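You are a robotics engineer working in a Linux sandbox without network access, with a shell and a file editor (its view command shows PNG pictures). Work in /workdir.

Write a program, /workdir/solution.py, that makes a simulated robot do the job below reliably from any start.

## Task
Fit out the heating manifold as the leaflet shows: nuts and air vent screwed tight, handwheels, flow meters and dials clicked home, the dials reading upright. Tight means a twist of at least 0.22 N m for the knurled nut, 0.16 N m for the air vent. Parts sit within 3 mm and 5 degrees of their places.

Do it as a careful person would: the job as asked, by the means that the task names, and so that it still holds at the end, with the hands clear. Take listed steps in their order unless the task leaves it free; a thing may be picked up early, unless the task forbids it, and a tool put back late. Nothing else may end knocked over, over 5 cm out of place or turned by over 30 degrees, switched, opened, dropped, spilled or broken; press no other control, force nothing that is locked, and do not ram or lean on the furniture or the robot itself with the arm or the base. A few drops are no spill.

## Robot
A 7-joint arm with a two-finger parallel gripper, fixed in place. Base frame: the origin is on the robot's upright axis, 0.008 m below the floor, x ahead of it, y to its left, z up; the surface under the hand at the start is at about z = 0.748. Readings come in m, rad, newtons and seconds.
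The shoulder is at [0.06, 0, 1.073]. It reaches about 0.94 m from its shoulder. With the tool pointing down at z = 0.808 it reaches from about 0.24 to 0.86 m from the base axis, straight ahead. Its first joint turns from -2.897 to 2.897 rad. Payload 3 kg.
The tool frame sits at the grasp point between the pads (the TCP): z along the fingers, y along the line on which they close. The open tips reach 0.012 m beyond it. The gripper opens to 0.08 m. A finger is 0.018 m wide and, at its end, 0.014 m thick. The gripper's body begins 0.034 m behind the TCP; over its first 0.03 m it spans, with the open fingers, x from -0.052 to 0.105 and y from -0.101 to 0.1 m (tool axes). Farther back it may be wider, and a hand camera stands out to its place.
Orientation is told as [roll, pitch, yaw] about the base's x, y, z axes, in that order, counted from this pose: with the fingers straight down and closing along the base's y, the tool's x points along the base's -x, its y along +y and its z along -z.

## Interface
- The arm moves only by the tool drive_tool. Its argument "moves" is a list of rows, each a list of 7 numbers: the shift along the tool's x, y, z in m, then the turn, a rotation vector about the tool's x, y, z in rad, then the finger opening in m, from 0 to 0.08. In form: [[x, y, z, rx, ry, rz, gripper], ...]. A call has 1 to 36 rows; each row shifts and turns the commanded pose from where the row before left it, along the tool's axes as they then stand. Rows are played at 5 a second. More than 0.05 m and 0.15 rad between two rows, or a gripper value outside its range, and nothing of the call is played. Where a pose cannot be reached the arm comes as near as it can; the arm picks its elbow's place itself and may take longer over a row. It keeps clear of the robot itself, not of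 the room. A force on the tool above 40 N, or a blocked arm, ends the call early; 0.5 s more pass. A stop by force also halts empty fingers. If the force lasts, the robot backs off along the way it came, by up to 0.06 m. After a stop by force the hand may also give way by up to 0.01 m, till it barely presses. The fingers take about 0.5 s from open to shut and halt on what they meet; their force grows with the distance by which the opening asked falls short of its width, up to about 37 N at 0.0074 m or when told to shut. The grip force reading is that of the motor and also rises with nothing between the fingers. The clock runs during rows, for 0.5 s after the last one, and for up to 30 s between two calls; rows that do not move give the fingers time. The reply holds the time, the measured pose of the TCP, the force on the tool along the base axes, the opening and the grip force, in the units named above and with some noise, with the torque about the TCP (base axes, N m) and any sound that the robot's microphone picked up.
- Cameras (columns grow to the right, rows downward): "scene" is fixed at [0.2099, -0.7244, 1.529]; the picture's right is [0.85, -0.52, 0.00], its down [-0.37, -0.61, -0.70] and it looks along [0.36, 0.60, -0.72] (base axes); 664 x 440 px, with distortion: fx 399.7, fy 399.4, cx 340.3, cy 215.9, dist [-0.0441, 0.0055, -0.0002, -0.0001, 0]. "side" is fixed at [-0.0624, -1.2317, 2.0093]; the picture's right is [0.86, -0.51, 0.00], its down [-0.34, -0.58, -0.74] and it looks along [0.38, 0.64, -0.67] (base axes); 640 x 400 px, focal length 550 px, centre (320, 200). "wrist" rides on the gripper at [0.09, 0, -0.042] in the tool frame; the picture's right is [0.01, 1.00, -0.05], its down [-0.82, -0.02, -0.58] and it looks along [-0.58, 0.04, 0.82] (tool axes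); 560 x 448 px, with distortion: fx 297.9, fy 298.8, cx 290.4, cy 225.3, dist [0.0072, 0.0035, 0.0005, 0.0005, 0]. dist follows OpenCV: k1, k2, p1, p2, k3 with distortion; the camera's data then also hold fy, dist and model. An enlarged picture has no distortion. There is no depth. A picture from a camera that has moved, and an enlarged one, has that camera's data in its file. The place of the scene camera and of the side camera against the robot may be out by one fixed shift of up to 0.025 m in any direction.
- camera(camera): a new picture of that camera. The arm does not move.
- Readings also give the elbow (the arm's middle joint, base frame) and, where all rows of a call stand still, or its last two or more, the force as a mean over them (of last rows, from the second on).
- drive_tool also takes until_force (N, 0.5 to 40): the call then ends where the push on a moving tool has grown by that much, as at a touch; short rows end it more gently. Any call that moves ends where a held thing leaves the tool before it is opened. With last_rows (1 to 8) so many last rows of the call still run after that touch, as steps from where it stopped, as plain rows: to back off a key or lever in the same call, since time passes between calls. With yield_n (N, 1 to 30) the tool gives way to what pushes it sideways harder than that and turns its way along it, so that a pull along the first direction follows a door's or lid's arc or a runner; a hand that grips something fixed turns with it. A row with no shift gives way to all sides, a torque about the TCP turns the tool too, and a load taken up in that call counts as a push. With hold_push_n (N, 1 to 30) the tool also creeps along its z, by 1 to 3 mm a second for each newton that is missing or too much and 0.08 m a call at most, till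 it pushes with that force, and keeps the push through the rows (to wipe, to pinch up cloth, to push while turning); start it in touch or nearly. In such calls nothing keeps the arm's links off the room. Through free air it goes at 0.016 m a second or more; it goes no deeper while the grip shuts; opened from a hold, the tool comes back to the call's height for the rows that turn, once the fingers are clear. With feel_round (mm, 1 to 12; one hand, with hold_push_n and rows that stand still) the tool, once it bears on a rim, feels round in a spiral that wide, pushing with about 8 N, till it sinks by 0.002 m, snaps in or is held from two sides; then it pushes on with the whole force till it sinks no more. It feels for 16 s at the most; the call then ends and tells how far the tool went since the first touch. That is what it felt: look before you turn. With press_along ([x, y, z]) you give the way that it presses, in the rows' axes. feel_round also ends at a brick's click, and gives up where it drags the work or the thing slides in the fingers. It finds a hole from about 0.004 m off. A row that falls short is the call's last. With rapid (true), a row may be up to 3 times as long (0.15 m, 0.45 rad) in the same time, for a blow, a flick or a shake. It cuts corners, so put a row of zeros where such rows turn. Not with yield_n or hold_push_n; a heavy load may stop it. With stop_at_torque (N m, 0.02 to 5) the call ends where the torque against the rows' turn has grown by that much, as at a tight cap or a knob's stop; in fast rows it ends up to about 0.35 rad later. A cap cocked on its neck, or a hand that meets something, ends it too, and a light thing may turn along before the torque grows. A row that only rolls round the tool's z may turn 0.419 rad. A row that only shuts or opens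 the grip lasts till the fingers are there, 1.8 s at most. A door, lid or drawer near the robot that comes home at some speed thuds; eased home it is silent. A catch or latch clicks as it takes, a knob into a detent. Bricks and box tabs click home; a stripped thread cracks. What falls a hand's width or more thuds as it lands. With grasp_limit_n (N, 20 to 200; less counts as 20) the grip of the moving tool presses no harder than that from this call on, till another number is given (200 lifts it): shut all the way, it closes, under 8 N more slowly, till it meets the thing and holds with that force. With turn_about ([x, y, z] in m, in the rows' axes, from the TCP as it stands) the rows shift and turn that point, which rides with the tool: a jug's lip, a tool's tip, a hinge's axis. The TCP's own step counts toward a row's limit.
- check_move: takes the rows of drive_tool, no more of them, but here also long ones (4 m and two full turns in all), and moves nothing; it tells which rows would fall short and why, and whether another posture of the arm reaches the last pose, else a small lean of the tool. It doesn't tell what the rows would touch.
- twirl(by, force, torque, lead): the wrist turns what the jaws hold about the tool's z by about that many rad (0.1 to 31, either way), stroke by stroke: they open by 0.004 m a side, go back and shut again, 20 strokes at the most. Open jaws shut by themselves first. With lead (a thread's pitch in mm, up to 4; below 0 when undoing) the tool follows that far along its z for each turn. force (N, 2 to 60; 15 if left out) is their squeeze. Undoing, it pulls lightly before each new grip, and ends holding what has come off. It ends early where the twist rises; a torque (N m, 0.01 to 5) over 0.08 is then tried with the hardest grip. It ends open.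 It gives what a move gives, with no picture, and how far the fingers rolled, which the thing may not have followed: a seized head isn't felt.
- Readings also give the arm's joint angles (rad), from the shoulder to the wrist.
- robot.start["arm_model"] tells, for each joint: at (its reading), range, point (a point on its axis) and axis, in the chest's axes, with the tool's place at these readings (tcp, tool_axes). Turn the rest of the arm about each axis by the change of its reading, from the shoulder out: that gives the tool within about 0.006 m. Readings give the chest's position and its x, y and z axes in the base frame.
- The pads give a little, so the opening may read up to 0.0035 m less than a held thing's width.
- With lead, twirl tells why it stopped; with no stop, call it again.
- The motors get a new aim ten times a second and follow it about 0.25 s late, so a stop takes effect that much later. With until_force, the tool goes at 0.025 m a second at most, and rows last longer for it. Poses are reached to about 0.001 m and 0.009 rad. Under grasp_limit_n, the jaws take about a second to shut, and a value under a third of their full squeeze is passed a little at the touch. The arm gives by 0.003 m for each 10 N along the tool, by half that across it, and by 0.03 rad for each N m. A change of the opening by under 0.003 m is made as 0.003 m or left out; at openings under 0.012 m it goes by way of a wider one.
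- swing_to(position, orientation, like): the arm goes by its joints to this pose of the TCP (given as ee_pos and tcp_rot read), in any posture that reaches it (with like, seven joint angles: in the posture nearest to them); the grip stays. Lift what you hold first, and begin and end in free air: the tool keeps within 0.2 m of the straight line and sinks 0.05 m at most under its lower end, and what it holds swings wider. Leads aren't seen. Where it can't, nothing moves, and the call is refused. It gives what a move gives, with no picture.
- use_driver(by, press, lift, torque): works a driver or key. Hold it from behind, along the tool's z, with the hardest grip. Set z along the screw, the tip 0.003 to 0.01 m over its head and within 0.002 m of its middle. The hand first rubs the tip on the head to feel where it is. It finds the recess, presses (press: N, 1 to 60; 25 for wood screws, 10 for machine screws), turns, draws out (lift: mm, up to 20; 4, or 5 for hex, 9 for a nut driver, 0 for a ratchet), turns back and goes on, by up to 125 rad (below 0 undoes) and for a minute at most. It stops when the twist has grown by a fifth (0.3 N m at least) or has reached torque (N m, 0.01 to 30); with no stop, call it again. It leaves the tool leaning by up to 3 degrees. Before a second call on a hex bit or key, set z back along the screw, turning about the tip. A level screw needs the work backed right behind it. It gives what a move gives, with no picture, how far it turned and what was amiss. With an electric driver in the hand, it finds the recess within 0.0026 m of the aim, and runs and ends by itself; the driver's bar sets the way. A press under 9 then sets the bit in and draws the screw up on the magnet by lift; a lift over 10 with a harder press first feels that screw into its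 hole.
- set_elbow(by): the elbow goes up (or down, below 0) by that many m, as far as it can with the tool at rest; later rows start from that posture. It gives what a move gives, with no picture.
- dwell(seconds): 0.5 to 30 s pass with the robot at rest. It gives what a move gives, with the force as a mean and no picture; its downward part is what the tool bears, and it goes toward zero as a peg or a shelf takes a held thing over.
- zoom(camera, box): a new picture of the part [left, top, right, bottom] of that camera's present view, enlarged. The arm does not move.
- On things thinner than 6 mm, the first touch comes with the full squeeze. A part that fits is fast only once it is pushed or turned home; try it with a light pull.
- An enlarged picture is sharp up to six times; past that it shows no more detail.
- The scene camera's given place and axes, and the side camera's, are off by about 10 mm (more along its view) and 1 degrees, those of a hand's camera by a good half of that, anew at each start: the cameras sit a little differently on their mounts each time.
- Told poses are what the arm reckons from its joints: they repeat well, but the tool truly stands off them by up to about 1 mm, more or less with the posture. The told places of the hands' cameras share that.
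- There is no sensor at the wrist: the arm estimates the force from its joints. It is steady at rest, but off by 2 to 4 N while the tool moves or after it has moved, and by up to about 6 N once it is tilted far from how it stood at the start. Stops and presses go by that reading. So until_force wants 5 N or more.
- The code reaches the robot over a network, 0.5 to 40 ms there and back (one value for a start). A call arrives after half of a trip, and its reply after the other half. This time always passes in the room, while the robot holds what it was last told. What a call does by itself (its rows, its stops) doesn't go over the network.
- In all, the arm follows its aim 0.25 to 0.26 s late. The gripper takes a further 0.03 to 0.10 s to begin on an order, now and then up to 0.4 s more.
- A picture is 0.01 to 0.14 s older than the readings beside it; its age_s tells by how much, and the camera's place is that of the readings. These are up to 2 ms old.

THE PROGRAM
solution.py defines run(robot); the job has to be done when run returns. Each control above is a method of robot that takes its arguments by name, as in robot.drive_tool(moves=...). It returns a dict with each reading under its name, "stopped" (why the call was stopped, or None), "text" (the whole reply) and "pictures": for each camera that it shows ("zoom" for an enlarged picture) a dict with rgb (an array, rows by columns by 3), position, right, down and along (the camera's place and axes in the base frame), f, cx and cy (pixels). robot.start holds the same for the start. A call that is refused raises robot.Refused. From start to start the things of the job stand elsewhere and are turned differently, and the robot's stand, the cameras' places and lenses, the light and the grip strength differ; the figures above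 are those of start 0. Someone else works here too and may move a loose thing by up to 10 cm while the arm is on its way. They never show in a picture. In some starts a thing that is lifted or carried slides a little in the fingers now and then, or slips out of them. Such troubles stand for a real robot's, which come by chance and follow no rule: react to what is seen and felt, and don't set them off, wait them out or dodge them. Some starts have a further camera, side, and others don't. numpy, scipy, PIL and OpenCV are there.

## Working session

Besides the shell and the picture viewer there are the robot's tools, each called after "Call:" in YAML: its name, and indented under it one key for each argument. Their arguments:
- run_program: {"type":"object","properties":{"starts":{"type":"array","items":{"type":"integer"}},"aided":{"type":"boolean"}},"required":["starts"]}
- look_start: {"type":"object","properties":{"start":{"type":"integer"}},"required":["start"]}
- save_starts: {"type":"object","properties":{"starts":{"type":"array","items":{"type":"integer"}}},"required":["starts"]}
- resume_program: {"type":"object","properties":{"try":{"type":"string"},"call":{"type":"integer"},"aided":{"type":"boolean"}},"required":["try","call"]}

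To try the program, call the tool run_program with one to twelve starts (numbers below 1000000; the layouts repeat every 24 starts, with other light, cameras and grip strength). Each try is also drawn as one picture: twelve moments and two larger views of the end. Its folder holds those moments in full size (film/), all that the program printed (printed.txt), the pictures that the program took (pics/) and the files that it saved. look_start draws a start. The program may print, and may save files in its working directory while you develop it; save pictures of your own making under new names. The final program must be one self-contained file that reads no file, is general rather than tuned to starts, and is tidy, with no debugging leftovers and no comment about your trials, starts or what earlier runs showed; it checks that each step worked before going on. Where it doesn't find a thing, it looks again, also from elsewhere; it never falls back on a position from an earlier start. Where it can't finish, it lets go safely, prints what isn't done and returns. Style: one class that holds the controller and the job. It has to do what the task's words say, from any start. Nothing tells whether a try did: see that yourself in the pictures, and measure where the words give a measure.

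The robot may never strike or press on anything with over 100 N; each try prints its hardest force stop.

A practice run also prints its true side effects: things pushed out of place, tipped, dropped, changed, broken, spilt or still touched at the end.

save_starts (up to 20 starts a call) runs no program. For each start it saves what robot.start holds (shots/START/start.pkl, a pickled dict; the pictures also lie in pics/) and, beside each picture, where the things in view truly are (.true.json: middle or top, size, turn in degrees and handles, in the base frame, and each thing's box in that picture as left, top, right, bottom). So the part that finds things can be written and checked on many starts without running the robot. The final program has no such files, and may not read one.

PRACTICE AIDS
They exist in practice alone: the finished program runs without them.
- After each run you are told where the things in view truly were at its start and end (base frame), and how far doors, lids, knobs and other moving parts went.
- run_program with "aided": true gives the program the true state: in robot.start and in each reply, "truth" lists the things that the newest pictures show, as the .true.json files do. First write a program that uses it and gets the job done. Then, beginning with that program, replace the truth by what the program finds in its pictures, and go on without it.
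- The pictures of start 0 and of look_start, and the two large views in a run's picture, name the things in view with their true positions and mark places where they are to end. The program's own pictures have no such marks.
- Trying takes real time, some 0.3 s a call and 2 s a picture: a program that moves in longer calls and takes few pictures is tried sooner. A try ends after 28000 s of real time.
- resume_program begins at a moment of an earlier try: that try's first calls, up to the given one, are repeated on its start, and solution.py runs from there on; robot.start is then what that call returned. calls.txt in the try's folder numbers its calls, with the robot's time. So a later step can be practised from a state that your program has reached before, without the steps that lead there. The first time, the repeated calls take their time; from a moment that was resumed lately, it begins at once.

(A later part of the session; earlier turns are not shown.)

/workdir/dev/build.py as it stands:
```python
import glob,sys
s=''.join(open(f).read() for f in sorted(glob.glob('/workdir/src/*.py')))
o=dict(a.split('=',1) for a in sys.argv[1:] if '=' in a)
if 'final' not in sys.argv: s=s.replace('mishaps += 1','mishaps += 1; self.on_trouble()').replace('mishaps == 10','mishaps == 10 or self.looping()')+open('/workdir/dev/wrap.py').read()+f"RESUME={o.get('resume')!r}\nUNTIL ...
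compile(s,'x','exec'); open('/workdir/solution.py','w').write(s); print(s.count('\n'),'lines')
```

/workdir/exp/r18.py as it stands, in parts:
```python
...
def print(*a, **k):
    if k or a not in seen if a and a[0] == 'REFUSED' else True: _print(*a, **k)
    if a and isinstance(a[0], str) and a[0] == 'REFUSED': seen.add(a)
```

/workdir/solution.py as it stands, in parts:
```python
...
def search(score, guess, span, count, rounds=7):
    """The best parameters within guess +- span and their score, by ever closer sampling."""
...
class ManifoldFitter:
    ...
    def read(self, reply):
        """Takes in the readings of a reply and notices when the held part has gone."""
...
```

```bash
cd /workdir && python dev/build.py final && cp solution.py tmp/final_v6.py && python - <<'E'
import ast,re,collections
s=open('/workdir/solution.py').read(); t=ast.parse(s)
words=collections.Counter(re.findall(r'[A-Za-z_]\w*',s))
names={n.name for n in ast.walk(t) if isinstance(n,(ast.FunctionDef,ast.ClassDef))}|{n.id for n in ast.walk(t) if isinstance(n,ast.Name) and isinstance(n.ctx,ast.Store)}
print('used once',[n for n in names if words[n]<2])
for f in ast.walk(t):
    if isinstance(f,ast.FunctionDef):
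        st={n.id for n in ast.walk(f) if isinstance(n,ast.Name) and isinstance(n.ctx,ast.Store)}|{a.arg for a in f.args.args}
        ld={n.id for n in ast.walk(f) if isinstance(n,ast.Name) and isinstance(n.ctx,ast.Load)}
        if st-ld-{'_','self'}: print(f.name,st-ld-{'_','self'})
print(max(map(len,s.split('\n'))),[l for l in s.split('\n') if re.search(r'open\(|print\(|pickle|truth|TODO|imwrite|sleep',l)])
E
grep -n "#" solution.py | cut -c1-130
```

```text
1451 lines
used once ['__init__']
100 ["            print(f'Stopped because {trouble}. Not fitted: {left}.')"]
23:# The arm: joint ranges and the links from shoulder to elbow, wrist and tool.
32:ROUGH_BENCH = 0.748     # the bench's height to a centimetre; the camera finds it exactly
34:# Boxes are (x0, x1, y0, y1, z0, z1). A finger's y counts outward from its pad.
41:# The manifold: x runs along the bars, y away from the labels, z up from the bench.
52:# Materials: mean and spread of (brightness, redness, blueness), as logarithms against the bench.
63:# Flat faces are (corner, first side, second side, material); the first one is the best seen.
76:# Round things, from the foot up: (radius, height, material of the stretch that follows).
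95:SLENDER = ('valve insert', 'flow meter')    # these go into a socket from a leaning hand too
96:POLISHED = ('knurled nut',)                 # their steep faces mirror the bench
99:FACETS = 32     # round a dial's case; gripped between two of them it would turn
101:# rests: tilts in degrees in which a part can lie; rocks: from how far off it settles upright.
102:# holds: (radius, lower end, upper end) of a band to grip, and the height of the tool on it.
103:# meet, entered, home: the foot's height where it meets its seat, is surely in it, and ends.
121:# The height map: cell size, half its width, and the margins by which obstacles are grown.
125:NEAREST_LOOKOUT = 0.46  # any nearer to its base, the arm folds up to look straight down
127:STROKE_START = -2.0     # the last joint's angle from which screwing strokes stay off its ends
366:        self.mount = np.zeros(6)                    # error of the wrist camera's told pose
367:        self.origin = ROUGH_BENCH * Z               # the manifold's foot, at bench height
368:        self.frame, self.scale = np.eye(3), MM      # its axes; metres per nominal millimetre
369:        self.fixtures, self.blocks = [], []         # convex solids on the bench
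371:        self.tried = []                             # grips that came to nothing
374:        self.aim = np.zeros(3), DOWN                # the pose that the arm was last told to hold
379:    # ---- Moving the arm
388:        # Friction keeps the tool a little off its aim; any more means that the aim was reset.
406:            # Rows are played to four decimals, so each makes up for the rounding before it.
499:    # ---- Pictures
641:        if kind == 'flow meter':    # when it stands, the red collar shows through its glass
759:    # ---- Finding the manifold and the things round it
947:    # ---- Planning
1178:        # A missing part may have been taken for one of another kind; the close look will tell.
1211:    # ---- Taking and setting down
1276:    # ---- Fitting
1303:                # A part that has slid in the fingers reads high, but the seat keeps it in place.
1306:                    # One that was taken lying slides across its axis and can miss the seat.
1420:    # ---- The job
```

Call:
run_program:
  starts: [120,121,122,123,124,125,126,127,128,129,130,131]

```text
start 120: the program ran to its end; ended at 1178 s after 393 calls; force stops 0; side effects: none; picture: runs/045_start120/film.png
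truly, at the start (base frame, m): valve insert middle [0.727, 0.046, 0.77], turned -150.0 degrees; valve insert middle [0.79, 0.072, 0.77], turned 141.0 degrees; valve insert middle [0.605, 0.261, 0.77], turned 123.0 degrees; knurled nut middle [0.798, 0.294, 0.755], turned 23.0 degrees; knurled nut middle [0.504, 0.197, 0.755], turned 8.0 degrees; knurled nut middle [0.847, 0.111, 0.755], turned 170.0 degrees; blue handwheel middle [0.561, -0.478, 0.759], turned -93.0 degrees; green handwheel middle [0.578, -0.319, 0.759], turned -96.0 degrees; yellow handwheel middle [0.548, -0.397, 0.759], turned -95.0 degrees; flow meter middle [0.472, -0.283, 0.759], turned 150.0 degrees; flow meter middle [0.744, -0.178, 0.759], turned 139.0 degrees; flow meter middle [0.475, -0.503, 0.759], turned 11.0 degrees; pressure gauge middle [0.55, 0.108, 0.767], turned 68.0 degrees; dial thermometer middle [0.354, -0.475, 0.767], turned -15.0 degrees; air vent middle [0.486, -0.377, 0.764], turned -106.0 degrees; valve block middle [0.687, 0.196, 0.757], turned -110.0 degrees
truly, at the end (base frame, m): valve insert middle [0.649, -0.165, 0.831], turned -155.0 degrees; valve insert middle [0.656, -0.106, 0.831], turned 144.0 degrees; valve insert middle [0.662, -0.046, 0.831], turned 129.0 degrees; knurled nut middle [0.655, -0.106, 0.823], turned -12.0 degrees; knurled nut middle [0.662, -0.046, 0.823], turned 2.0 degrees; knurled nut middle [0.649, -0.165, 0.823], turned 175.0 degrees; blue handwheel middle [0.662, -0.046, 0.854], turned -166.0 degrees; green handwheel middle [0.655, -0.106, 0.854], turned 147.0 degrees; yellow handwheel middle [0.649, -0.165, 0.854], turned -128.0 degrees; flow meter middle [0.576, -0.097, 0.836], turned -165.0 degrees; flow meter middle [0.569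, -0.156, 0.836], turned -94.0 degrees; flow meter middle [0.583, -0.037, 0.836], turned 103.0 degrees; pressure gauge middle [0.669, 0.016, 0.828], turned -97.0 degrees; dial thermometer middle [0.59, 0.025, 0.828], turned -97.0 degrees; air vent middle [0.642, -0.227, 0.836], turned 53.0 degrees; valve block middle [0.687, 0.196, 0.757], turned -110.0 degrees

start 121: the program ran to its end; ended at 1094 s after 359 calls; force stops 0; side effects: none; picture: runs/045_start121/film.png
truly, at the start (base frame, m): valve insert middle [0.787, 0.322, 0.764], turned -65.0 degrees; valve insert middle [0.599, 0.378, 0.764], turned 126.0 degrees; valve insert middle [0.752, 0.378, 0.764], turned -39.0 degrees; knurled nut middle [0.773, 0.259, 0.75], turned 62.0 degrees; knurled nut middle [0.576, 0.551, 0.75], turned -128.0 degrees; knurled nut middle [0.489, 0.337, 0.75], turned -116.0 degrees; blue handwheel middle [0.492, -0.118, 0.753], turned -90.0 degrees; green handwheel middle [0.62, -0.113, 0.753], turned -105.0 degrees; yellow handwheel middle [0.587, -0.182, 0.753], turned -74.0 degrees; flow meter middle [0.882, -0.254, 0.753], turned 47.0 degrees; flow meter middle [0.809, 0.018, 0.753], turned -82.0 degrees; flow meter middle [0.886, -0.204, 0.753], turned -105.0 degrees; pressure gauge middle [0.773, 0.138, 0.761], turned 21.0 degrees; dial thermometer middle [0.54, -0.266, 0.761], turned 102.0 degrees; air vent middle [0.461, -0.246, 0.758], turned -92.0 degrees
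truly, at the end (base frame, m): valve insert middle [0.668, 0.141, 0.821], turned -48.0 degrees; valve insert middle [0.675, 0.085, 0.821], turned -116.0 degrees; valve insert middle [0.662, 0.197, 0.821], turned -22.0 degrees; knurled nut middle [0.674, 0.085, 0.813], turned 114.0 degrees; knurled nut middle [0.668, 0.141, 0.813], turned -129.0 degrees; knurled nut middle [0.661, 0.197, 0.813], turned -93.0 degrees; blue handwheel middle [0.661, 0.197, 0.842], turned -174.0 degrees; green handwheel middle [0.668, 0.141, 0.842], turned -3.0 degrees; yellow handwheel middle [0.674, 0.085, 0.842], turned -131.0 degrees; flow meter middle [0.6, 0.076, 0.826], turned -170.0 degrees; flow meter middle [0.587, 0.188, 0.826], turned 126.0 degrees; flow meter middle [0.593, 0.132, 0.826], turned -122.0 degrees; pressure gauge middle [0.655, 0.255, 0.818], turned -83.0 degrees; dial thermometer middle [0.58, 0.246, 0.818], turned -83.0 degrees; air vent middle [0.681, 0.027, 0.825], turned 84.0 degrees; valve block middle [0.67, 0.51, 0.766], turned -78.0 degrees

start 122: the program ran to its end; ended at 1359 s after 469 calls; force stops 0; side effects: none; picture: runs/045_start122/film.png
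truly, at the start (base frame, m): valve insert middle [0.646, 0.242, 0.761], turned -124.0 degrees; valve insert middle [0.831, 0.191, 0.761], turned 76.0 degrees; valve insert middle [0.839, 0.281, 0.761], turned 36.0 degrees; knurled nut middle [0.629, -0.188, 0.744], turned 9.0 degrees; knurled nut middle [0.511, 0.086, 0.744], turned 93.0 degrees; knurled nut middle [0.628, 0.391, 0.744], turned -176.0 degrees; blue handwheel middle [0.765, 0.141, 0.748], turned -59.0 degrees; green handwheel middle [0.639, -0.26, 0.748], turned -90.0 degrees; yellow handwheel middle [0.656, -0.348, 0.748], turned -66.0 degrees; flow meter middle [0.849, -0.35, 0.749], turned -36.0 degrees; flow meter middle [0.57, -0.334, 0.749], turned -153.0 degrees; flow meter middle [0.536, -0.443, 0.749], turned 1.0 degrees; pressure gauge middle [0.562, 0.289, 0.757], turned -63.0 degrees; dial thermometer middle [0.863, -0.239, 0.757], turned -174.0 degrees; air vent middle [0.506, -0.229, 0.753], turned -106.0 degrees; valve block middle [0.737, 0.385, 0.746], turned -77.0 degrees
truly, at the end (base frame, m): valve insert middle [0.707, 0.043, 0.824], turned 93.0 degrees; valve insert middle [0.703, 0.106, 0.824], turned -127.0 degrees; knurled nut middle [0.707, 0.043, 0.816], turned -44.0 degrees; knurled nut middle [0.711, -0.02, 0.816], turned 106.0 degrees; knurled nut middle [0.703, 0.107, 0.816], turned 16.0 degrees; blue handwheel middle [0.703, 0.107, 0.849], turned 116.0 degrees; green handwheel middle [0.707, 0.043, 0.849], turned -33.0 degrees; yellow handwheel middle [0.711, -0.02, 0.849], turned -157.0 degrees; flow meter middle [0.627, -0.025, 0.83], turned 170.0 degrees; flow meter middle [0.623, 0.038, 0.83], turned -34.0 degrees; flow meter middle [0.619, 0.101, 0.83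], turned 112.0 degrees; pressure gauge middle [0.699, 0.172, 0.821], turned -87.0 degrees; dial thermometer middle [0.615, 0.167, 0.821], turned -86.0 degrees; air vent middle [0.715, -0.085, 0.829], turned -67.0 degrees; valve block middle [0.737, 0.385, 0.746], turned -77.0 degrees; leaflet middle [0.973, 0.042, 0.871], turned -87.0 degrees

start 123: the program ran to its end; ended at 1495 s after 499 calls; force stops 0; side effects: none; picture: runs/045_start123/film.png
truly, at the start (base frame, m): valve insert middle [0.337, 0.813, 0.768], turned -133.0 degrees; valve insert middle [0.277, 0.443, 0.768], turned 141.0 degrees; valve insert middle [0.512, 0.653, 0.768], turned -135.0 degrees; knurled nut middle [0.599, 0.567, 0.752], turned 74.0 degrees; knurled nut middle [0.721, 0.199, 0.752], turned -39.0 degrees; knurled nut middle [0.193, 0.574, 0.752], turned 4.0 degrees; blue handwheel middle [0.177, 0.702, 0.756], turned -50.0 degrees; green handwheel middle [0.722, 0.115, 0.756], turned -14.0 degrees; yellow handwheel middle [0.687, 0.259, 0.756], turned -45.0 degrees; flow meter middle [0.72, 0.457, 0.756], turned 34.0 degrees; flow meter middle [0.901, 0.085, 0.756], turned -7.0 degrees; flow meter middle [0.773, -0.025, 0.756], turned -42.0 degrees; pressure gauge middle [0.468, 0.763, 0.765], turned -168.0 degrees; dial thermometer middle [0.455, 0.344, 0.765], turned -11.0 degrees; air vent middle [0.644, 0.187, 0.761], turned 31.0 degrees; valve block middle [0.324, 0.693, 0.754], turned -64.0 degrees
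truly, at the end (base frame, m): valve insert middle [0.578, 0.445, 0.831], turned -22.0 degrees; valve insert middle [0.622, 0.402, 0.831], turned 57.0 degrees; valve insert middle [0.534, 0.489, 0.831], turned 52.0 degrees; knurled nut middle [0.622, 0.402, 0.823], turned 14.0 degrees; knurled nut middle [0.578, 0.445, 0.823], turned 7.0 degrees; knurled nut middle [0.534, 0.489, 0.823], turned 132.0 degrees; blue handwheel middle [0.534, 0.489, 0.855], turned -44.0 degrees; green handwheel middle [0.578, 0.445, 0.855], turned -37.0 degrees; yellow handwheel middle [0.622, 0.402, 0.855], turned -12.0 degrees; flow meter middle [0.476, 0.431, 0.836], turned -85.0 degrees; flow meter middle [0.564, 0.343, 0.836], turned -106.0 degrees; flow meter middle [0.52, 0.387, 0.836], turned -139.0 degrees; pressure gauge middle [0.489, 0.535, 0.828], turned -45.0 degrees; dial thermometer middle [0.43, 0.476, 0.828], turned -45.0 degrees; air vent middle [0.668, 0.356, 0.835], turned 35.0 degrees; valve block middle [0.324, 0.693, 0.754], turned -64.0 degrees

start 124: the program ran to its end; ended at 1095 s after 373 calls; force stops 1, the hardest at 40 N; side effects: none; picture: runs/045_start124/film.png
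truly, at the start (base frame, m): valve insert middle [0.836, 0.417, 0.756], turned -88.0 degrees; valve insert middle [0.736, 0.138, 0.756], turned 135.0 degrees; valve insert middle [0.581, 0.414, 0.756], turned -106.0 degrees; knurled nut middle [0.488, 0.005, 0.741], turned 179.0 degrees; knurled nut middle [0.473, -0.073, 0.741], turned -3.0 degrees; knurled nut middle [0.73, 0.247, 0.741], turned -53.0 degrees; blue handwheel middle [0.61, -0.162, 0.745], turned -97.0 degrees; green handwheel middle [0.57, -0.217, 0.745], turned -101.0 degrees; yellow handwheel middle [0.587, 0.356, 0.745], turned -110.0 degrees; flow meter middle [0.837, -0.255, 0.745], turned -91.0 degrees; flow meter middle [0.513, -0.14, 0.745], turned -114.0 degrees; flow meter middle [0.745, -0.052, 0.745], turned 99.0 degrees; pressure gauge middle [0.502, 0.161, 0.753], turned -50.0 degrees; dial thermometer middle [0.44, -0.283, 0.753], turned -4.0 degrees; air vent middle [0.425, -0.169, 0.749], turned -140.0 degrees; meter block middle [0.724, -0.209, 0.743], turned -61.0 degrees
truly, at the end (base frame, m): valve insert middle [0.661, 0.052, 0.814], turned 44.0 degrees; valve insert middle [0.662, 0.11, 0.814], turned 118.0 degrees; valve insert middle [0.664, 0.168, 0.814], turned -101.0 degrees; knurled nut middle [0.664, 0.168, 0.807], turned -32.0 degrees; knurled nut middle [0.663, 0.11, 0.807], turned 58.0 degrees; knurled nut middle [0.661, 0.052, 0.807], turned -119.0 degrees; blue handwheel middle [0.664, 0.168, 0.837], turned 178.0 degrees; green handwheel middle [0.663, 0.11, 0.837], turned -136.0 degrees; yellow handwheel middle [0.661, 0.052, 0.837], turned -99.0 degrees; flow meter middle [0.584, 0.054, 0.82], turned -110.0 degrees; flow meter middle [0.587, 0.17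, 0.82], turned 156.0 degrees; flow meter middle [0.585, 0.112, 0.82], turned -110.0 degrees; pressure gauge middle [0.665, 0.228, 0.812], turned -91.0 degrees; dial thermometer middle [0.588, 0.23, 0.812], turned -91.0 degrees; air vent middle [0.66, -0.007, 0.819], turned 60.0 degrees; valve block middle [0.692, 0.46, 0.743], turned -116.0 degrees

start 125: the program ran to its end; ended at 1497 s after 522 calls; force stops 0; side effects: none; picture: runs/045_start125/film.png
truly, at the start (base frame, m): valve insert middle [0.612, 0.554, 0.77], turned -56.0 degrees; valve insert middle [0.803, 0.135, 0.77], turned 119.0 degrees; valve insert middle [0.525, 0.519, 0.77], turned -139.0 degrees; knurled nut middle [0.574, 0.45, 0.754], turned 59.0 degrees; knurled nut middle [0.761, 0.292, 0.754], turned -74.0 degrees; knurled nut middle [0.439, 0.309, 0.754], turned 49.0 degrees; blue handwheel middle [0.622, -0.149, 0.757], turned -100.0 degrees; green handwheel middle [0.531, -0.141, 0.757], turned -63.0 degrees; yellow handwheel middle [0.554, -0.211, 0.757], turned -102.0 degrees; flow meter middle [0.702, -0.232, 0.758], turned 42.0 degrees; flow meter middle [0.61, -0.342, 0.758], turned 87.0 degrees; flow meter middle [0.87, -0.096, 0.758], turned -107.0 degrees; pressure gauge middle [0.502, 0.234, 0.766], turned -91.0 degrees; dial thermometer middle [0.467, -0.065, 0.766], turned -123.0 degrees; air vent middle [0.87, -0.303, 0.763], turned -14.0 degrees
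truly, at the end (base frame, m): valve insert middle [0.683, 0.098, 0.832], turned -36.0 degrees; valve insert middle [0.689, 0.036, 0.832], turned 113.0 degrees; valve insert middle [0.676, 0.159, 0.832], turned -116.0 degrees; knurled nut middle [0.676, 0.159, 0.824], turned -21.0 degrees; knurled nut middle [0.689, 0.036, 0.824], turned -39.0 degrees; knurled nut middle [0.683, 0.097, 0.824], turned 124.0 degrees; blue handwheel middle [0.676, 0.159, 0.856], turned 164.0 degrees; green handwheel middle [0.683, 0.097, 0.856], turned -97.0 degrees; yellow handwheel middle [0.689, 0.036, 0.856], turned -103.0 degrees; flow meter middle [0.6, 0.089, 0.838], turned -89.0 degrees; flow meter middle [0.594, 0.151, 0.838], turned -103.0 degrees; flow meter middle [0.606, 0.027, 0.838], turned -81.0 degrees; pressure gauge middle [0.67, 0.223, 0.829], turned -84.0 degrees; dial thermometer middle [0.587, 0.215, 0.829], turned -84.0 degrees; air vent middle [0.695, -0.028, 0.837], turned 36.0 degrees; valve block middle [0.653, 0.412, 0.755], turned -119.0 degrees

start 126: the program ran to its end; ended at 1082 s after 367 calls; force stops 0; side effects: none; picture: runs/045_start126/film.png
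truly, at the start (base frame, m): valve insert middle [0.813, 0.237, 0.772], turned 93.0 degrees; valve insert middle [0.669, 0.349, 0.772], turned -107.0 degrees; valve insert middle [0.609, 0.413, 0.772], turned -165.0 degrees; knurled nut middle [0.816, 0.343, 0.757], turned 2.0 degrees; knurled nut middle [0.519, 0.168, 0.757], turned -41.0 degrees; knurled nut middle [0.693, -0.162, 0.757], turned -43.0 degrees; blue handwheel middle [0.531, 0.307, 0.76], turned -69.0 degrees; green handwheel middle [0.7, -0.112, 0.76], turned -81.0 degrees; yellow handwheel middle [0.713, -0.281, 0.76], turned -53.0 degrees; flow meter middle [0.611, -0.334, 0.761], turned 29.0 degrees; flow meter middle [0.682, -0.344, 0.761], turned -74.0 degrees; flow meter middle [0.622, -0.184, 0.761], turned -50.0 degrees; pressure gauge middle [0.827, 0.439, 0.769], turned 129.0 degrees; dial thermometer middle [0.645, -0.411, 0.769], turned -146.0 degrees; air vent middle [0.864, -0.321, 0.765], turned -73.0 degrees
truly, at the end (base frame, m): valve insert middle [0.747, 0.037, 0.83], turned 109.0 degrees; valve insert middle [0.739, 0.153, 0.83], turned -54.0 degrees; valve insert middle [0.743, 0.095, 0.83], turned 178.0 degrees; knurled nut middle [0.747, 0.037, 0.823], turned -77.0 degrees; knurled nut middle [0.739, 0.154, 0.823], turned 61.0 degrees; knurled nut middle [0.743, 0.096, 0.823], turned 88.0 degrees; blue handwheel middle [0.531, 0.307, 0.76], turned -69.0 degrees; green handwheel middle [0.7, -0.112, 0.76], turned -81.0 degrees; yellow handwheel middle [0.713, -0.281, 0.76], turned -53.0 degrees; flow meter middle [0.611, -0.334, 0.761], turned 29.0 degrees; flow meter middle [0.682, -0.344, 0.761], turned -74.0 degrees; flow meter middle [0.622, -0.184, 0.761],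 turned -50.0 degrees; pressure gauge middle [0.827, 0.439, 0.769], turned 129.0 degrees; dial thermometer middle [0.645, -0.411, 0.769], turned -146.0 degrees; air vent middle [0.9, -0.212, 0.765], turned -12.0 degrees; meter block middle [0.789, -0.207, 0.774], turned -86.0 degrees
Stopped because no air vent was found that the fingers can get at. Not fitted: air vent, blue handwheel, green handwheel, yellow handwheel, flow meter, flow meter, flow meter, pressure gauge, thermometer.

start 127: the program ran to its end; ended at 2011 s after 718 calls; force stops 0; side effects: none; picture: runs/045_start127/film.png
truly, at the start (base frame, m): valve insert middle [0.715, 0.433, 0.758], turned -28.0 degrees; valve insert middle [0.344, 0.417, 0.758], turned -123.0 degrees; valve insert middle [0.402, 0.424, 0.758], turned -129.0 degrees; knurled nut middle [0.406, 0.362, 0.743], turned -3.0 degrees; knurled nut middle [0.748, 0.334, 0.743], turned -160.0 degrees; knurled nut middle [0.439, -0.105, 0.743], turned 132.0 degrees; blue handwheel middle [0.499, 0.523, 0.746], turned -88.0 degrees; green handwheel middle [0.487, -0.045, 0.746], turned -45.0 degrees; yellow handwheel middle [0.547, -0.101, 0.746], turned -86.0 degrees; flow meter middle [0.482, -0.272, 0.747], turned -74.0 degrees; flow meter middle [0.758, 0.003, 0.747], turned 105.0 degrees; flow meter middle [0.781, -0.102, 0.747], turned -43.0 degrees; pressure gauge middle [0.749, 0.259, 0.755], turned -92.0 degrees; dial thermometer middle [0.724, 0.135, 0.755], turned 95.0 degrees; air vent middle [0.76, -0.304, 0.751], turned 106.0 degrees; meter block middle [0.634, -0.126, 0.744], turned -119.0 degrees
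truly, at the end (base frame, m): valve insert middle [0.631, 0.106, 0.817], turned -25.0 degrees; valve insert middle [0.626, 0.164, 0.817], turned -102.0 degrees; valve insert middle [0.62, 0.223, 0.817], turned -115.0 degrees; knurled nut middle [0.621, 0.223, 0.81], turned -136.0 degrees; knurled nut middle [0.631, 0.106, 0.81], turned 86.0 degrees; knurled nut middle [0.626, 0.165, 0.81], turned -48.0 degrees; blue handwheel middle [0.621, 0.223, 0.84], turned 13.0 degrees; green handwheel middle [0.626, 0.165, 0.84], turned -91.0 degrees; yellow handwheel middle [0.631, 0.106, 0.84], turned -76.0 degrees; flow meter middle [0.542, 0.216, 0.822], turned 156.0 degrees; flow meter middle [0.552, 0.099, 0.822], turned -126.0 degrees; flow meter middle [0.547, 0.158, 0.822], turned 176.0 degrees; pressure gauge middle [0.615, 0.284, 0.814], turned -85.0 degrees; dial thermometer middle [0.723, 0.145, 0.751], turned 79.0 degrees; air vent middle [0.636, 0.045, 0.822], turned -71.0 degrees; leaflet middle [0.908, 0.186, 0.871], turned -88.0 degrees
Stopped because the fingers did not close on the thermometer. Not fitted: thermometer.

start 128: the program ran to its end; ended at 1153 s after 370 calls; force stops 0; side effects: none; picture: runs/045_start128/film.png
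truly, at the start (base frame, m): valve insert middle [0.619, -0.129, 0.767], turned 115.0 degrees; valve insert middle [0.683, 0.054, 0.767], turned -70.0 degrees; valve insert middle [0.84, -0.271, 0.767], turned -72.0 degrees; knurled nut middle [0.884, -0.037, 0.752], turned -41.0 degrees; knurled nut middle [0.767, -0.338, 0.752], turned -29.0 degrees; knurled nut middle [0.671, -0.116, 0.752], turned -153.0 degrees; blue handwheel middle [0.168, -0.558, 0.756], turned -136.0 degrees; green handwheel middle [0.277, -0.573, 0.756], turned -109.0 degrees; yellow handwheel middle [0.323, -0.563, 0.756], turned -132.0 degrees; flow meter middle [0.15, -0.709, 0.756], turned 1.0 degrees; flow meter middle [0.242, -0.523, 0.756], turned 90.0 degrees; flow meter middle [0.223, -0.743, 0.756], turned 15.0 degrees; pressure gauge middle [0.545, -0.49, 0.764], turned 94.0 degrees; dial thermometer middle [0.124, -0.589, 0.764], turned 77.0 degrees; air vent middle [0.06, -0.658, 0.76], turned 136.0 degrees
truly, at the end (base frame, m): valve insert middle [0.526, -0.419, 0.823], turned 109.0 degrees; valve insert middle [0.566, -0.381, 0.823], turned -54.0 degrees; valve insert middle [0.485, -0.458, 0.823], turned -89.0 degrees; knurled nut middle [0.485, -0.458, 0.816], turned 48.0 degrees; knurled nut middle [0.526, -0.419, 0.816], turned -45.0 degrees; knurled nut middle [0.566, -0.38, 0.816], turned 129.0 degrees; blue handwheel middle [0.566, -0.38, 0.845], turned -85.0 degrees; green handwheel middle [0.526, -0.419, 0.845], turned -165.0 degrees; yellow handwheel middle [0.485, -0.458, 0.845], turned 139.0 degrees; flow meter middle [0.515, -0.326, 0.828], turned 128.0 degrees; flow meter middle [0.474, -0.364, 0.828], turned -179.0 degrees; flow meter middle [0.433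, -0.403, 0.828], turned -150.0 degrees; pressure gauge middle [0.609, -0.34, 0.821], turned -137.0 degrees; dial thermometer middle [0.557, -0.286, 0.821], turned -136.0 degrees; air vent middle [0.443, -0.498, 0.828], turned 161.0 degrees; valve block middle [0.814, -0.203, 0.754], turned 176.0 degrees

start 129: the program ran to its end; ended at 1193 s after 384 calls; force stops 1, the hardest at 40 N; side effects: none; picture: runs/045_start129/film.png
truly, at the start (base frame, m): valve insert middle [0.557, 0.21, 0.77], turned -68.0 degrees; valve insert middle [0.668, 0.261, 0.77], turned -30.0 degrees; valve insert middle [0.821, -0.009, 0.77], turned 90.0 degrees; knurled nut middle [0.493, -0.208, 0.756], turned -164.0 degrees; knurled nut middle [0.483, 0.104, 0.756], turned -51.0 degrees; knurled nut middle [0.604, 0.175, 0.756], turned -102.0 degrees; blue handwheel middle [0.606, -0.486, 0.759], turned -57.0 degrees; green handwheel middle [0.482, -0.354, 0.759], turned -79.0 degrees; yellow handwheel middle [0.55, -0.335, 0.759], turned -96.0 degrees; flow meter middle [0.766, -0.257, 0.759], turned 111.0 degrees; flow meter middle [0.809, -0.126, 0.759], turned 81.0 degrees; flow meter middle [0.778, -0.206, 0.759], turned -43.0 degrees; pressure gauge middle [0.736, 0.069, 0.767], turned -10.0 degrees; dial thermometer middle [0.414, -0.329, 0.767], turned -106.0 degrees; air vent middle [0.637, -0.628, 0.763], turned -85.0 degrees
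truly, at the end (base frame, m): valve insert middle [0.687, -0.081, 0.826], turned -29.0 degrees; valve insert middle [0.681, -0.137, 0.826], turned -58.0 degrees; valve insert middle [0.676, -0.192, 0.826], turned 84.0 degrees; knurled nut middle [0.681, -0.137, 0.818], turned 66.0 degrees; knurled nut middle [0.676, -0.192, 0.818], turned -20.0 degrees; knurled nut middle [0.687, -0.082, 0.818], turned 110.0 degrees; blue handwheel middle [0.687, -0.082, 0.847], turned 5.0 degrees; green handwheel middle [0.681, -0.137, 0.847], turned -34.0 degrees; yellow handwheel middle [0.676, -0.192, 0.847], turned -164.0 degrees; flow meter middle [0.614, -0.074, 0.83], turned 125.0 degrees; flow meter middle [0.608, -0.129, 0.83], turned -157.0 degrees; flow meter middle [0.602, -0.184, 0.83], turned -157.0 degrees; pressure gauge middle [0.693, -0.024, 0.823], turned -96.0 degrees; dial thermometer middle [0.62, -0.017, 0.823], turned -96.0 degrees; air vent middle [0.67, -0.249, 0.83], turned -106.0 degrees; valve block middle [0.791, 0.192, 0.757], turned -134.0 degrees

start 130: the program ran to its end; ended at 1572 s after 540 calls; force stops 0; side effects: none; picture: runs/045_start130/film.png
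truly, at the start (base frame, m): valve insert middle [0.493, 0.03, 0.759], turned 2.0 degrees; valve insert middle [0.519, 0.288, 0.759], turned -112.0 degrees; valve insert middle [0.551, 0.376, 0.759], turned 145.0 degrees; knurled nut middle [0.824, 0.324, 0.743], turned -134.0 degrees; knurled nut middle [0.433, 0.118, 0.743], turned -80.0 degrees; knurled nut middle [0.802, 0.134, 0.743], turned -167.0 degrees; blue handwheel middle [0.59, -0.476, 0.747], turned -98.0 degrees; green handwheel middle [0.577, -0.371, 0.747], turned -103.0 degrees; yellow handwheel middle [0.599, -0.287, 0.747], turned -128.0 degrees; flow meter middle [0.504, -0.244, 0.747], turned 128.0 degrees; flow meter middle [0.683, -0.563, 0.747], turned 151.0 degrees; flow meter middle [0.764, -0.227, 0.747], turned 43.0 degrees; pressure gauge middle [0.868, 0.218, 0.756], turned 171.0 degrees; dial thermometer middle [0.784, -0.075, 0.756], turned 169.0 degrees; air vent middle [0.516, -0.337, 0.752], turned -104.0 degrees
truly, at the end (base frame, m): valve insert middle [0.677, -0.153, 0.819], turned 151.0 degrees; valve insert middle [0.687, -0.034, 0.819], turned -107.0 degrees; valve insert middle [0.682, -0.094, 0.819], turned 150.0 degrees; knurled nut middle [0.677, -0.153, 0.811], turned 147.0 degrees; knurled nut middle [0.682, -0.094, 0.811], turned -5.0 degrees; knurled nut middle [0.687, -0.034, 0.811], turned -119.0 degrees; blue handwheel middle [0.687, -0.034, 0.842], turned 133.0 degrees; green handwheel middle [0.682, -0.094, 0.842], turned -137.0 degrees; yellow handwheel middle [0.677, -0.153, 0.842], turned 78.0 degrees; flow meter middle [0.603, -0.086, 0.824], turned -44.0 degrees; flow meter middle [0.608, -0.027, 0.824], turned -110.0 degrees; flow meter middle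 [0.598, -0.146, 0.824], turned -154.0 degrees; pressure gauge middle [0.693, 0.027, 0.816], turned -95.0 degrees; dial thermometer middle [0.614, 0.034, 0.816], turned -95.0 degrees; air vent middle [0.671, -0.214, 0.823], turned 77.0 degrees; valve block middle [0.715, 0.258, 0.745], turned -70.0 degrees

start 131: the program ran to its end; ended at 1640 s after 552 calls; force stops 0; side effects: none; picture: runs/045_start131/film.png
truly, at the start (base frame, m): valve insert middle [0.334, 0.834, 0.76], turned -82.0 degrees; valve insert middle [0.364, 0.772, 0.76], turned 140.0 degrees; valve insert middle [0.42, 0.324, 0.76], turned 55.0 degrees; knurled nut middle [0.603, 0.531, 0.745], turned 107.0 degrees; knurled nut middle [0.259, 0.53, 0.745], turned 162.0 degrees; knurled nut middle [0.343, 0.601, 0.745], turned -22.0 degrees; blue handwheel middle [0.771, 0.158, 0.748], turned -68.0 degrees; green handwheel middle [0.648, 0.284, 0.748], turned -77.0 degrees; yellow handwheel middle [0.697, 0.22, 0.748], turned -45.0 degrees; flow meter middle [0.549, 0.15, 0.749], turned -86.0 degrees; flow meter middle [0.62, 0.191, 0.749], turned -137.0 degrees; flow meter middle [0.757, 0.258, 0.748], turned 147.0 degrees; pressure gauge middle [0.138, 0.562, 0.757], turned 87.0 degrees; dial thermometer middle [0.644, 0.096, 0.757], turned 42.0 degrees; air vent middle [0.881, 0.109, 0.753], turned 49.0 degrees
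truly, at the end (base frame, m): valve insert middle [0.601, 0.43, 0.819], turned 9.0 degrees; valve insert middle [0.558, 0.47, 0.819], turned 124.0 degrees; valve insert middle [0.514, 0.51, 0.819], turned 59.0 degrees; knurled nut middle [0.602, 0.43, 0.812], turned -157.0 degrees; knurled nut middle [0.515, 0.51, 0.812], turned 118.0 degrees; knurled nut middle [0.558, 0.47, 0.812], turned -10.0 degrees; blue handwheel middle [0.515, 0.51, 0.842], turned -17.0 degrees; green handwheel middle [0.558, 0.47, 0.842], turned 159.0 degrees; yellow handwheel middle [0.602, 0.43, 0.842], turned -46.0 degrees; flow meter middle [0.461, 0.452, 0.825], turned 143.0 degrees; flow meter middle [0.505, 0.412, 0.825], turned 166.0 degrees; flow meter middle [0.548, 0.372, 0.825], turned -82.0 degrees; pressure gauge middle [0.47, 0.552, 0.817], turned -43.0 degrees; dial thermometer middle [0.416, 0.494, 0.817], turned -42.0 degrees; air vent middle [0.646, 0.389, 0.824], turned -68.0 degrees; valve block middle [0.377, 0.699, 0.746], turned 4.0 degrees
```

View /workdir/runs/045_start126/film.png

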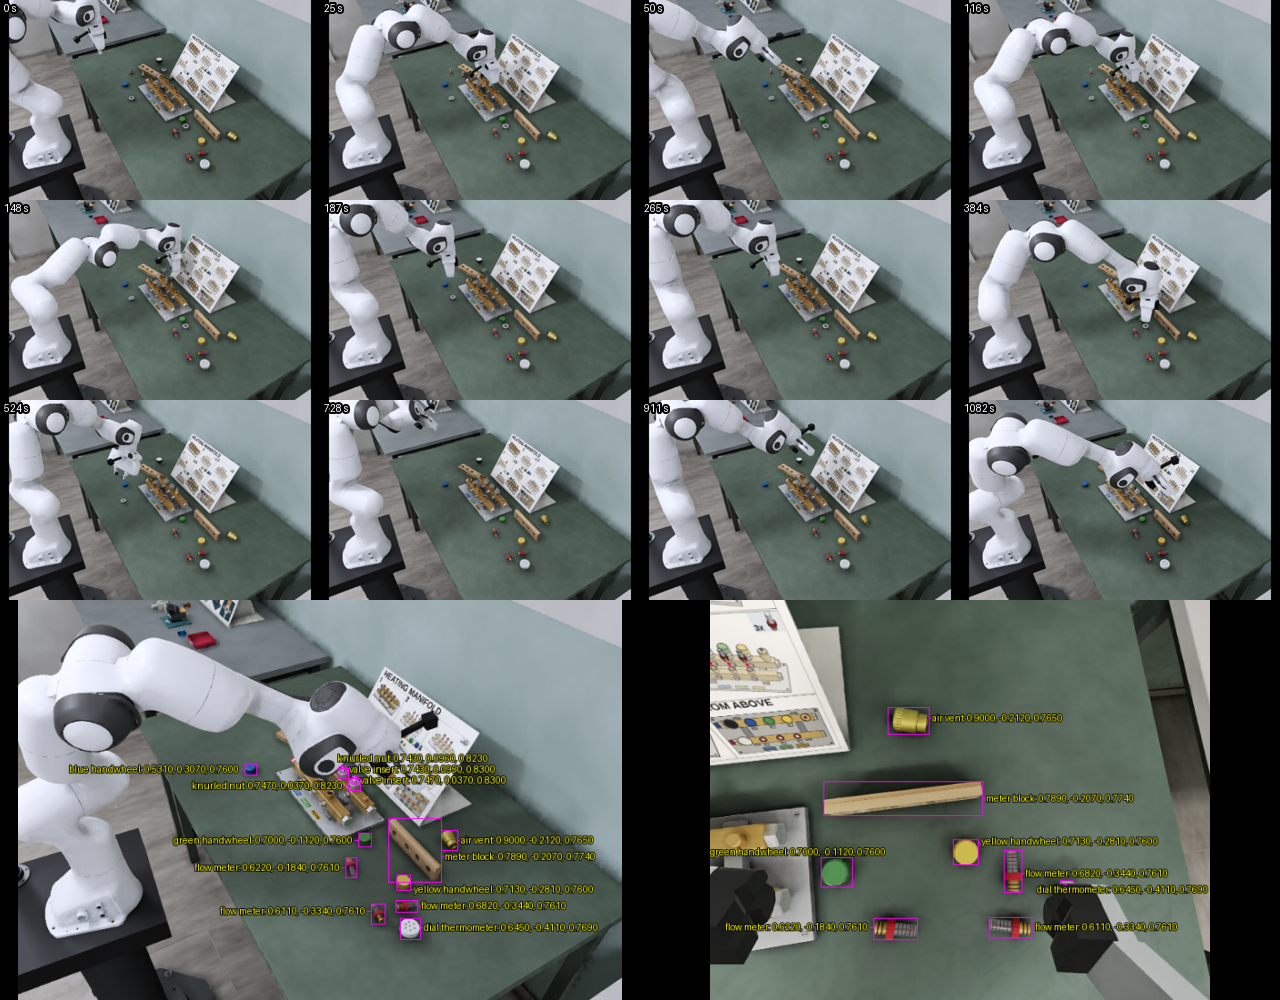

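```bash
cd /workdir; cat mont.py; ls runs/045_start127/pics | grep png | tail -75 | tr '\n' ' '; echo; awk '$4=="camera"||$4=="zoom"{printf "%s%s ",$1,($4=="zoom"?"z":"")}' runs/045_start127/calls.txt; echo; echo; awk '$4=="camera"||$4=="zoom"{printf "%s%s ",$1,($4=="zoom"?"z":"")}' runs/045_start126/calls.txt
```

```text
import sys, cv2, numpy as np
def mont(files,out,cols=2,scale=1.0):
    ims=[cv2.imread(f) if isinstance(f,str) else f for f in files]
    ims=[cv2.resize(i,None,fx=scale,fy=scale,interpolation=cv2.INTER_AREA if scale<1 else cv2.INTER_CUBIC) for i in ims]
    h=max(i.shape[0] for i in ims); w=max(i.shape[1] for i in ims)
    rows=(len(ims)+cols-1)//cols
    M=np.zeros((rows*h,cols*w,3),np.uint8)
    for k,i in enumerate(ims):
        M[k//cols*h:k//cols*h+i.shape[0],k%cols*w:k%cols*w+i.shape[1]]=i
        if isinstance(files[k],str): cv2.putText(M,'/'.join(files[k].split('/')[-3:]),(k%cols*w+3,k//cols*h+12),0,0.4,(255,0,255),1)
    cv2.imwrite(out,M)
if __name__=='__main__':
    mont(sys.argv[4:],sys.argv[1],int(sys.argv[2]),float(sys.argv[3]))
416_wrist.png 429_wrist.png 455_wrist.png 468_wrist.png 488_wrist.png 489_zoom.png 500_wrist.png 501_zoom.png 507_wrist.png 508_zoom.png 518_wrist.png 519_zoom.png 527_wrist.png 530_wrist.png 533_wrist.png 536_wrist.png 539_wrist.png 542_wrist.png 546_wrist.png 554_wrist.png 558_wrist.png 561_wrist.png 564_wrist.png 567_wrist.png 570_wrist.png 574_wrist.png 582_wrist.png 585_wrist.png 588_wrist.png 591_wrist.png 594_wrist.png 597_wrist.png 602_wrist.png 610_wrist.png 613_wrist.png 616_wrist.png 619_wrist.png 622_wrist.png 625_wrist.png 629_wrist.png 637_wrist.png 640_wrist.png 643_wrist.png 646_wrist.png 650_wrist.png 653_wrist.png 657_wrist.png 665_wrist.png 668_wrist.png 671_wrist.png 674_wrist.png 677_wrist.png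 680_wrist.png 685_wrist.png 693_wrist.png 696_wrist.png 699_wrist.png 702_wrist.png 705_wrist.png 708_wrist.png 712_wrist.png 720_wrist.png 723_wrist.png 726_wrist.png 729_wrist.png 732_wrist.png 736_wrist.png 740_wrist.png 748_wrist.png 751_wrist.png 754_wrist.png 757_wrist.png 760_wrist.png 763_wrist.png 768_wrist.png 
3 6 9 12 15 18 21 25 29 32 35 38 41 44 48 63 77 91 99 102 105 108 111 114 118 137 158 177 185 188 191 194 197 200 204 218 231 250 257 260 263 266 269 272 276 289 302 318 333 348 370 383 408 421 440 441z 452 453z 459 460z 469 470z 478 481 484 487 490 493 497 505 508 511 514 517 520 524 532 535 538 541 544 547 551 559 562 565 568 571 574 578 586 589 592 595 598 601 605 613 616 619 622 625 628 632 640 643 646 649 652 655 659 667 670 673 676 679 682 686 694 697 700 703 706 709 713 

3 6 9 12 15 18 21 25 29 32 35 38 41 44 48 62 76 91 99 102 105 108 111 115 119 138 143 163 176 195 202 205 208 211 214 218 222 225 228 231 234 237 240 243 246 249 252 255 258 261 264 267 270 274 278 281 284 287 290 293 296 299 302 305 308 311 314 317 320 323 326 330 334 337 340 343 346 349 352 355 358 361 364 367 
```

```bash
cd /workdir && P=runs/045_start127/pics; python mont.py tmp/a.png 3 1 $P/518_wrist.png $P/546_wrist.png $P/574_wrist.png $P/602_wrist.png $P/768_wrist.png $P/748_wrist.png; sed -n 193,202p runs/045_start126/calls.txt
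```

```text
193 646.9 s drive_tool
194 648.6 s drive_tool
195 648.6 s camera
196 651.1 s drive_tool
197 654.2 s drive_tool
198 655.9 s drive_tool
199 658.0 s drive_tool
200 664.1 s swing_to
201 665.4 s drive_tool
202 665.4 s camera
```

View /workdir/tmp/a.png

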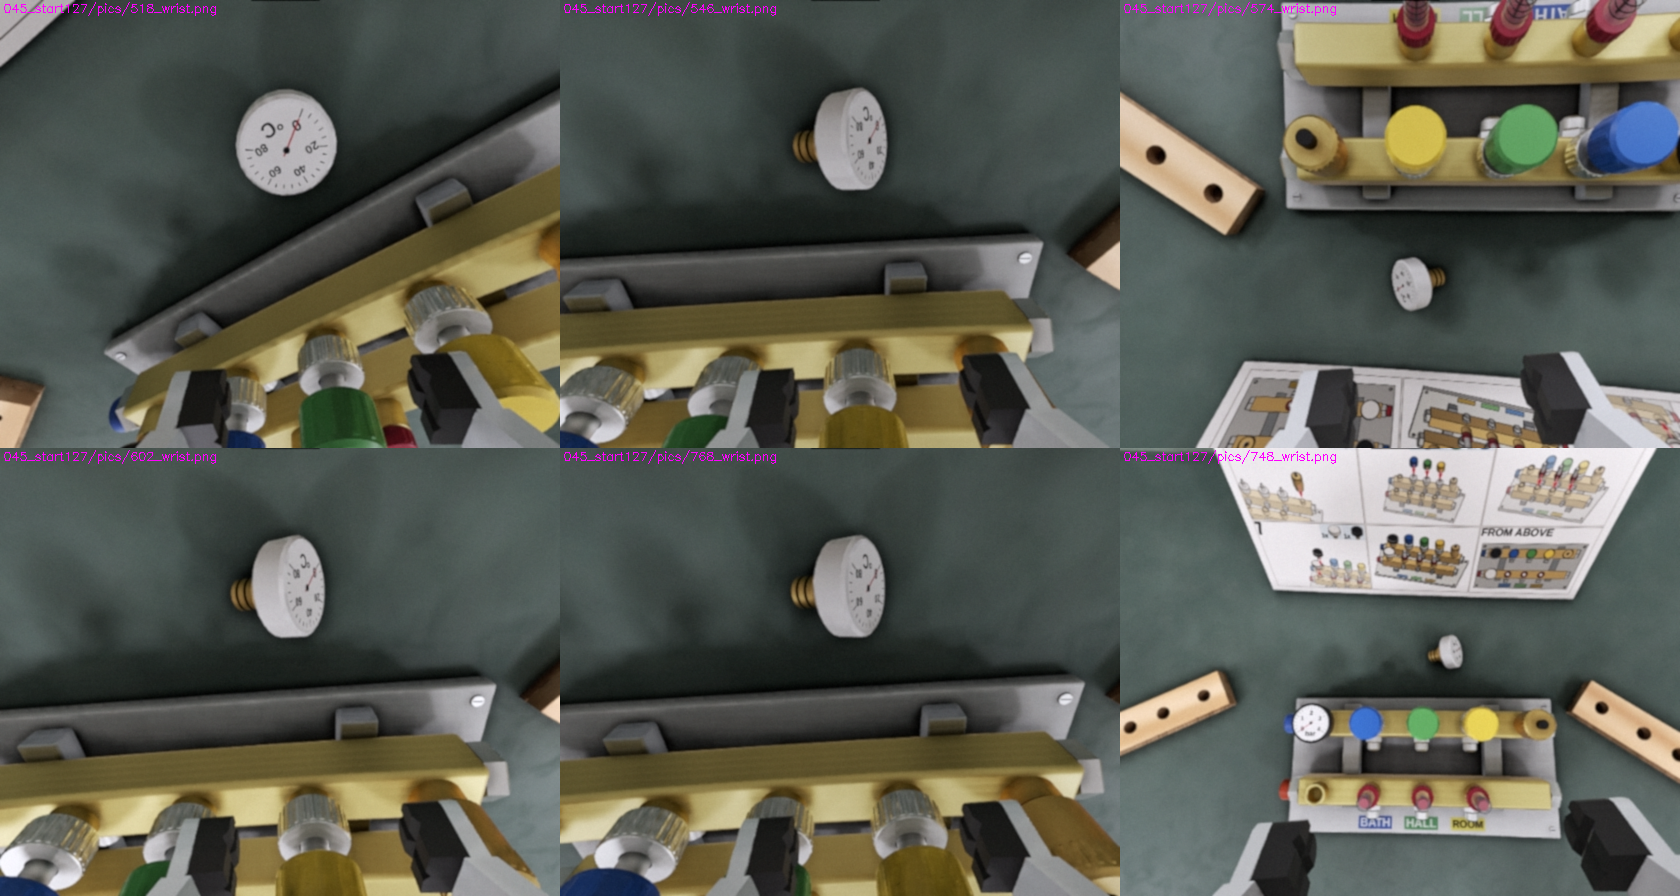

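```bash
cd /workdir && python dev/build.py until=0
```

```text
1539 lines
```

Call:
resume_program:
  try: "045_start126"
  call: 3

```text
start 126: the program ran to its end; ended at 61 s after 44 calls; force stops 0; side effects: none; picture: runs/046_start126/film.png
truly, at the start (base frame, m): valve insert middle [0.813, 0.237, 0.772], turned 93.0 degrees; valve insert middle [0.669, 0.349, 0.772], turned -107.0 degrees; valve insert middle [0.609, 0.413, 0.772], turned -165.0 degrees; knurled nut middle [0.816, 0.343, 0.757], turned 2.0 degrees; knurled nut middle [0.519, 0.168, 0.757], turned -41.0 degrees; knurled nut middle [0.693, -0.162, 0.757], turned -43.0 degrees; blue handwheel middle [0.531, 0.307, 0.76], turned -69.0 degrees; green handwheel middle [0.7, -0.112, 0.76], turned -81.0 degrees; yellow handwheel middle [0.713, -0.281, 0.76], turned -53.0 degrees; flow meter middle [0.611, -0.334, 0.761], turned 29.0 degrees; flow meter middle [0.682, -0.344, 0.761], turned -74.0 degrees; flow meter middle [0.622, -0.184, 0.761], turned -50.0 degrees; pressure gauge middle [0.827, 0.439, 0.769], turned 129.0 degrees; dial thermometer middle [0.645, -0.411, 0.769], turned -146.0 degrees; air vent middle [0.864, -0.321, 0.765], turned -73.0 degrees
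truly, at the end (base frame, m): valve insert middle [0.813, 0.237, 0.772], turned 93.0 degrees; valve insert middle [0.669, 0.349, 0.772], turned -107.0 degrees; valve insert middle [0.609, 0.413, 0.772], turned -165.0 degrees; knurled nut middle [0.816, 0.343, 0.757], turned 2.0 degrees; knurled nut middle [0.519, 0.168, 0.757], turned -41.0 degrees; knurled nut middle [0.693, -0.162, 0.757], turned -43.0 degrees; blue handwheel middle [0.531, 0.307, 0.76], turned -69.0 degrees; green handwheel middle [0.7, -0.112, 0.76], turned -81.0 degrees; yellow handwheel middle [0.713, -0.281, 0.76], turned -53.0 degrees; flow meter middle [0.611, -0.334, 0.761], turned 29.0 degrees; flow meter middle [0.682, -0.344, 0.761], turned -74.0 degrees; flow meter middle [0.622, -0.184, 0.761], turned -50.0 degrees; pressure gauge middle [0.827, 0.439, 0.769], turned 129.0 degrees; dial thermometer middle [0.645, -0.411, 0.769], turned -146.0 degrees; air vent middle [0.864, -0.321, 0.765], turned -73.0 degrees; meter block middle [0.789, -0.207, 0.774], turned -86.0 degrees
 fitted 0 t 61 real 65 cpu 31 yaw -86.3
```

Call:
resume_program:
  try: "045_start127"
  call: 3

```text
start 127: the program ran to its end; ended at 60 s after 44 calls; force stops 0; side effects: none; picture: runs/047_start127/film.png
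truly, at the start (base frame, m): valve insert middle [0.715, 0.433, 0.758], turned -28.0 degrees; valve insert middle [0.344, 0.417, 0.758], turned -123.0 degrees; valve insert middle [0.402, 0.424, 0.758], turned -129.0 degrees; knurled nut middle [0.406, 0.362, 0.743], turned -3.0 degrees; knurled nut middle [0.748, 0.334, 0.743], turned -160.0 degrees; knurled nut middle [0.439, -0.105, 0.743], turned 132.0 degrees; blue handwheel middle [0.499, 0.523, 0.746], turned -88.0 degrees; green handwheel middle [0.487, -0.045, 0.746], turned -45.0 degrees; yellow handwheel middle [0.547, -0.101, 0.746], turned -86.0 degrees; flow meter middle [0.482, -0.272, 0.747], turned -74.0 degrees; flow meter middle [0.758, 0.003, 0.747], turned 105.0 degrees; flow meter middle [0.781, -0.102, 0.747], turned -43.0 degrees; pressure gauge middle [0.749, 0.259, 0.755], turned -92.0 degrees; dial thermometer middle [0.724, 0.135, 0.755], turned 95.0 degrees; air vent middle [0.76, -0.304, 0.751], turned 106.0 degrees; meter block middle [0.634, -0.126, 0.744], turned -119.0 degrees
truly, at the end (base frame, m): valve insert middle [0.715, 0.433, 0.758], turned -28.0 degrees; valve insert middle [0.344, 0.417, 0.758], turned -123.0 degrees; valve insert middle [0.402, 0.424, 0.758], turned -129.0 degrees; knurled nut middle [0.406, 0.362, 0.743], turned -3.0 degrees; knurled nut middle [0.748, 0.334, 0.743], turned -160.0 degrees; knurled nut middle [0.439, -0.105, 0.743], turned 132.0 degrees; blue handwheel middle [0.499, 0.523, 0.746], turned -88.0 degrees; green handwheel middle [0.487, -0.045, 0.746], turned -45.0 degrees; yellow handwheel middle [0.547, -0.101, 0.746], turned -86.0 degrees; flow meter middle [0.482, -0.272, 0.747], turned -74.0 degrees; flow meter middle [0.758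, 0.003, 0.747], turned 105.0 degrees; flow meter middle [0.781, -0.102, 0.747], turned -43.0 degrees; pressure gauge middle [0.749, 0.259, 0.755], turned -92.0 degrees; dial thermometer middle [0.724, 0.135, 0.755], turned 95.0 degrees; air vent middle [0.76, -0.304, 0.751], turned 106.0 degrees; meter block middle [0.634, -0.126, 0.744], turned -119.0 degrees
 fitted 0 t 60 real 82 cpu 50 yaw -85.4
```

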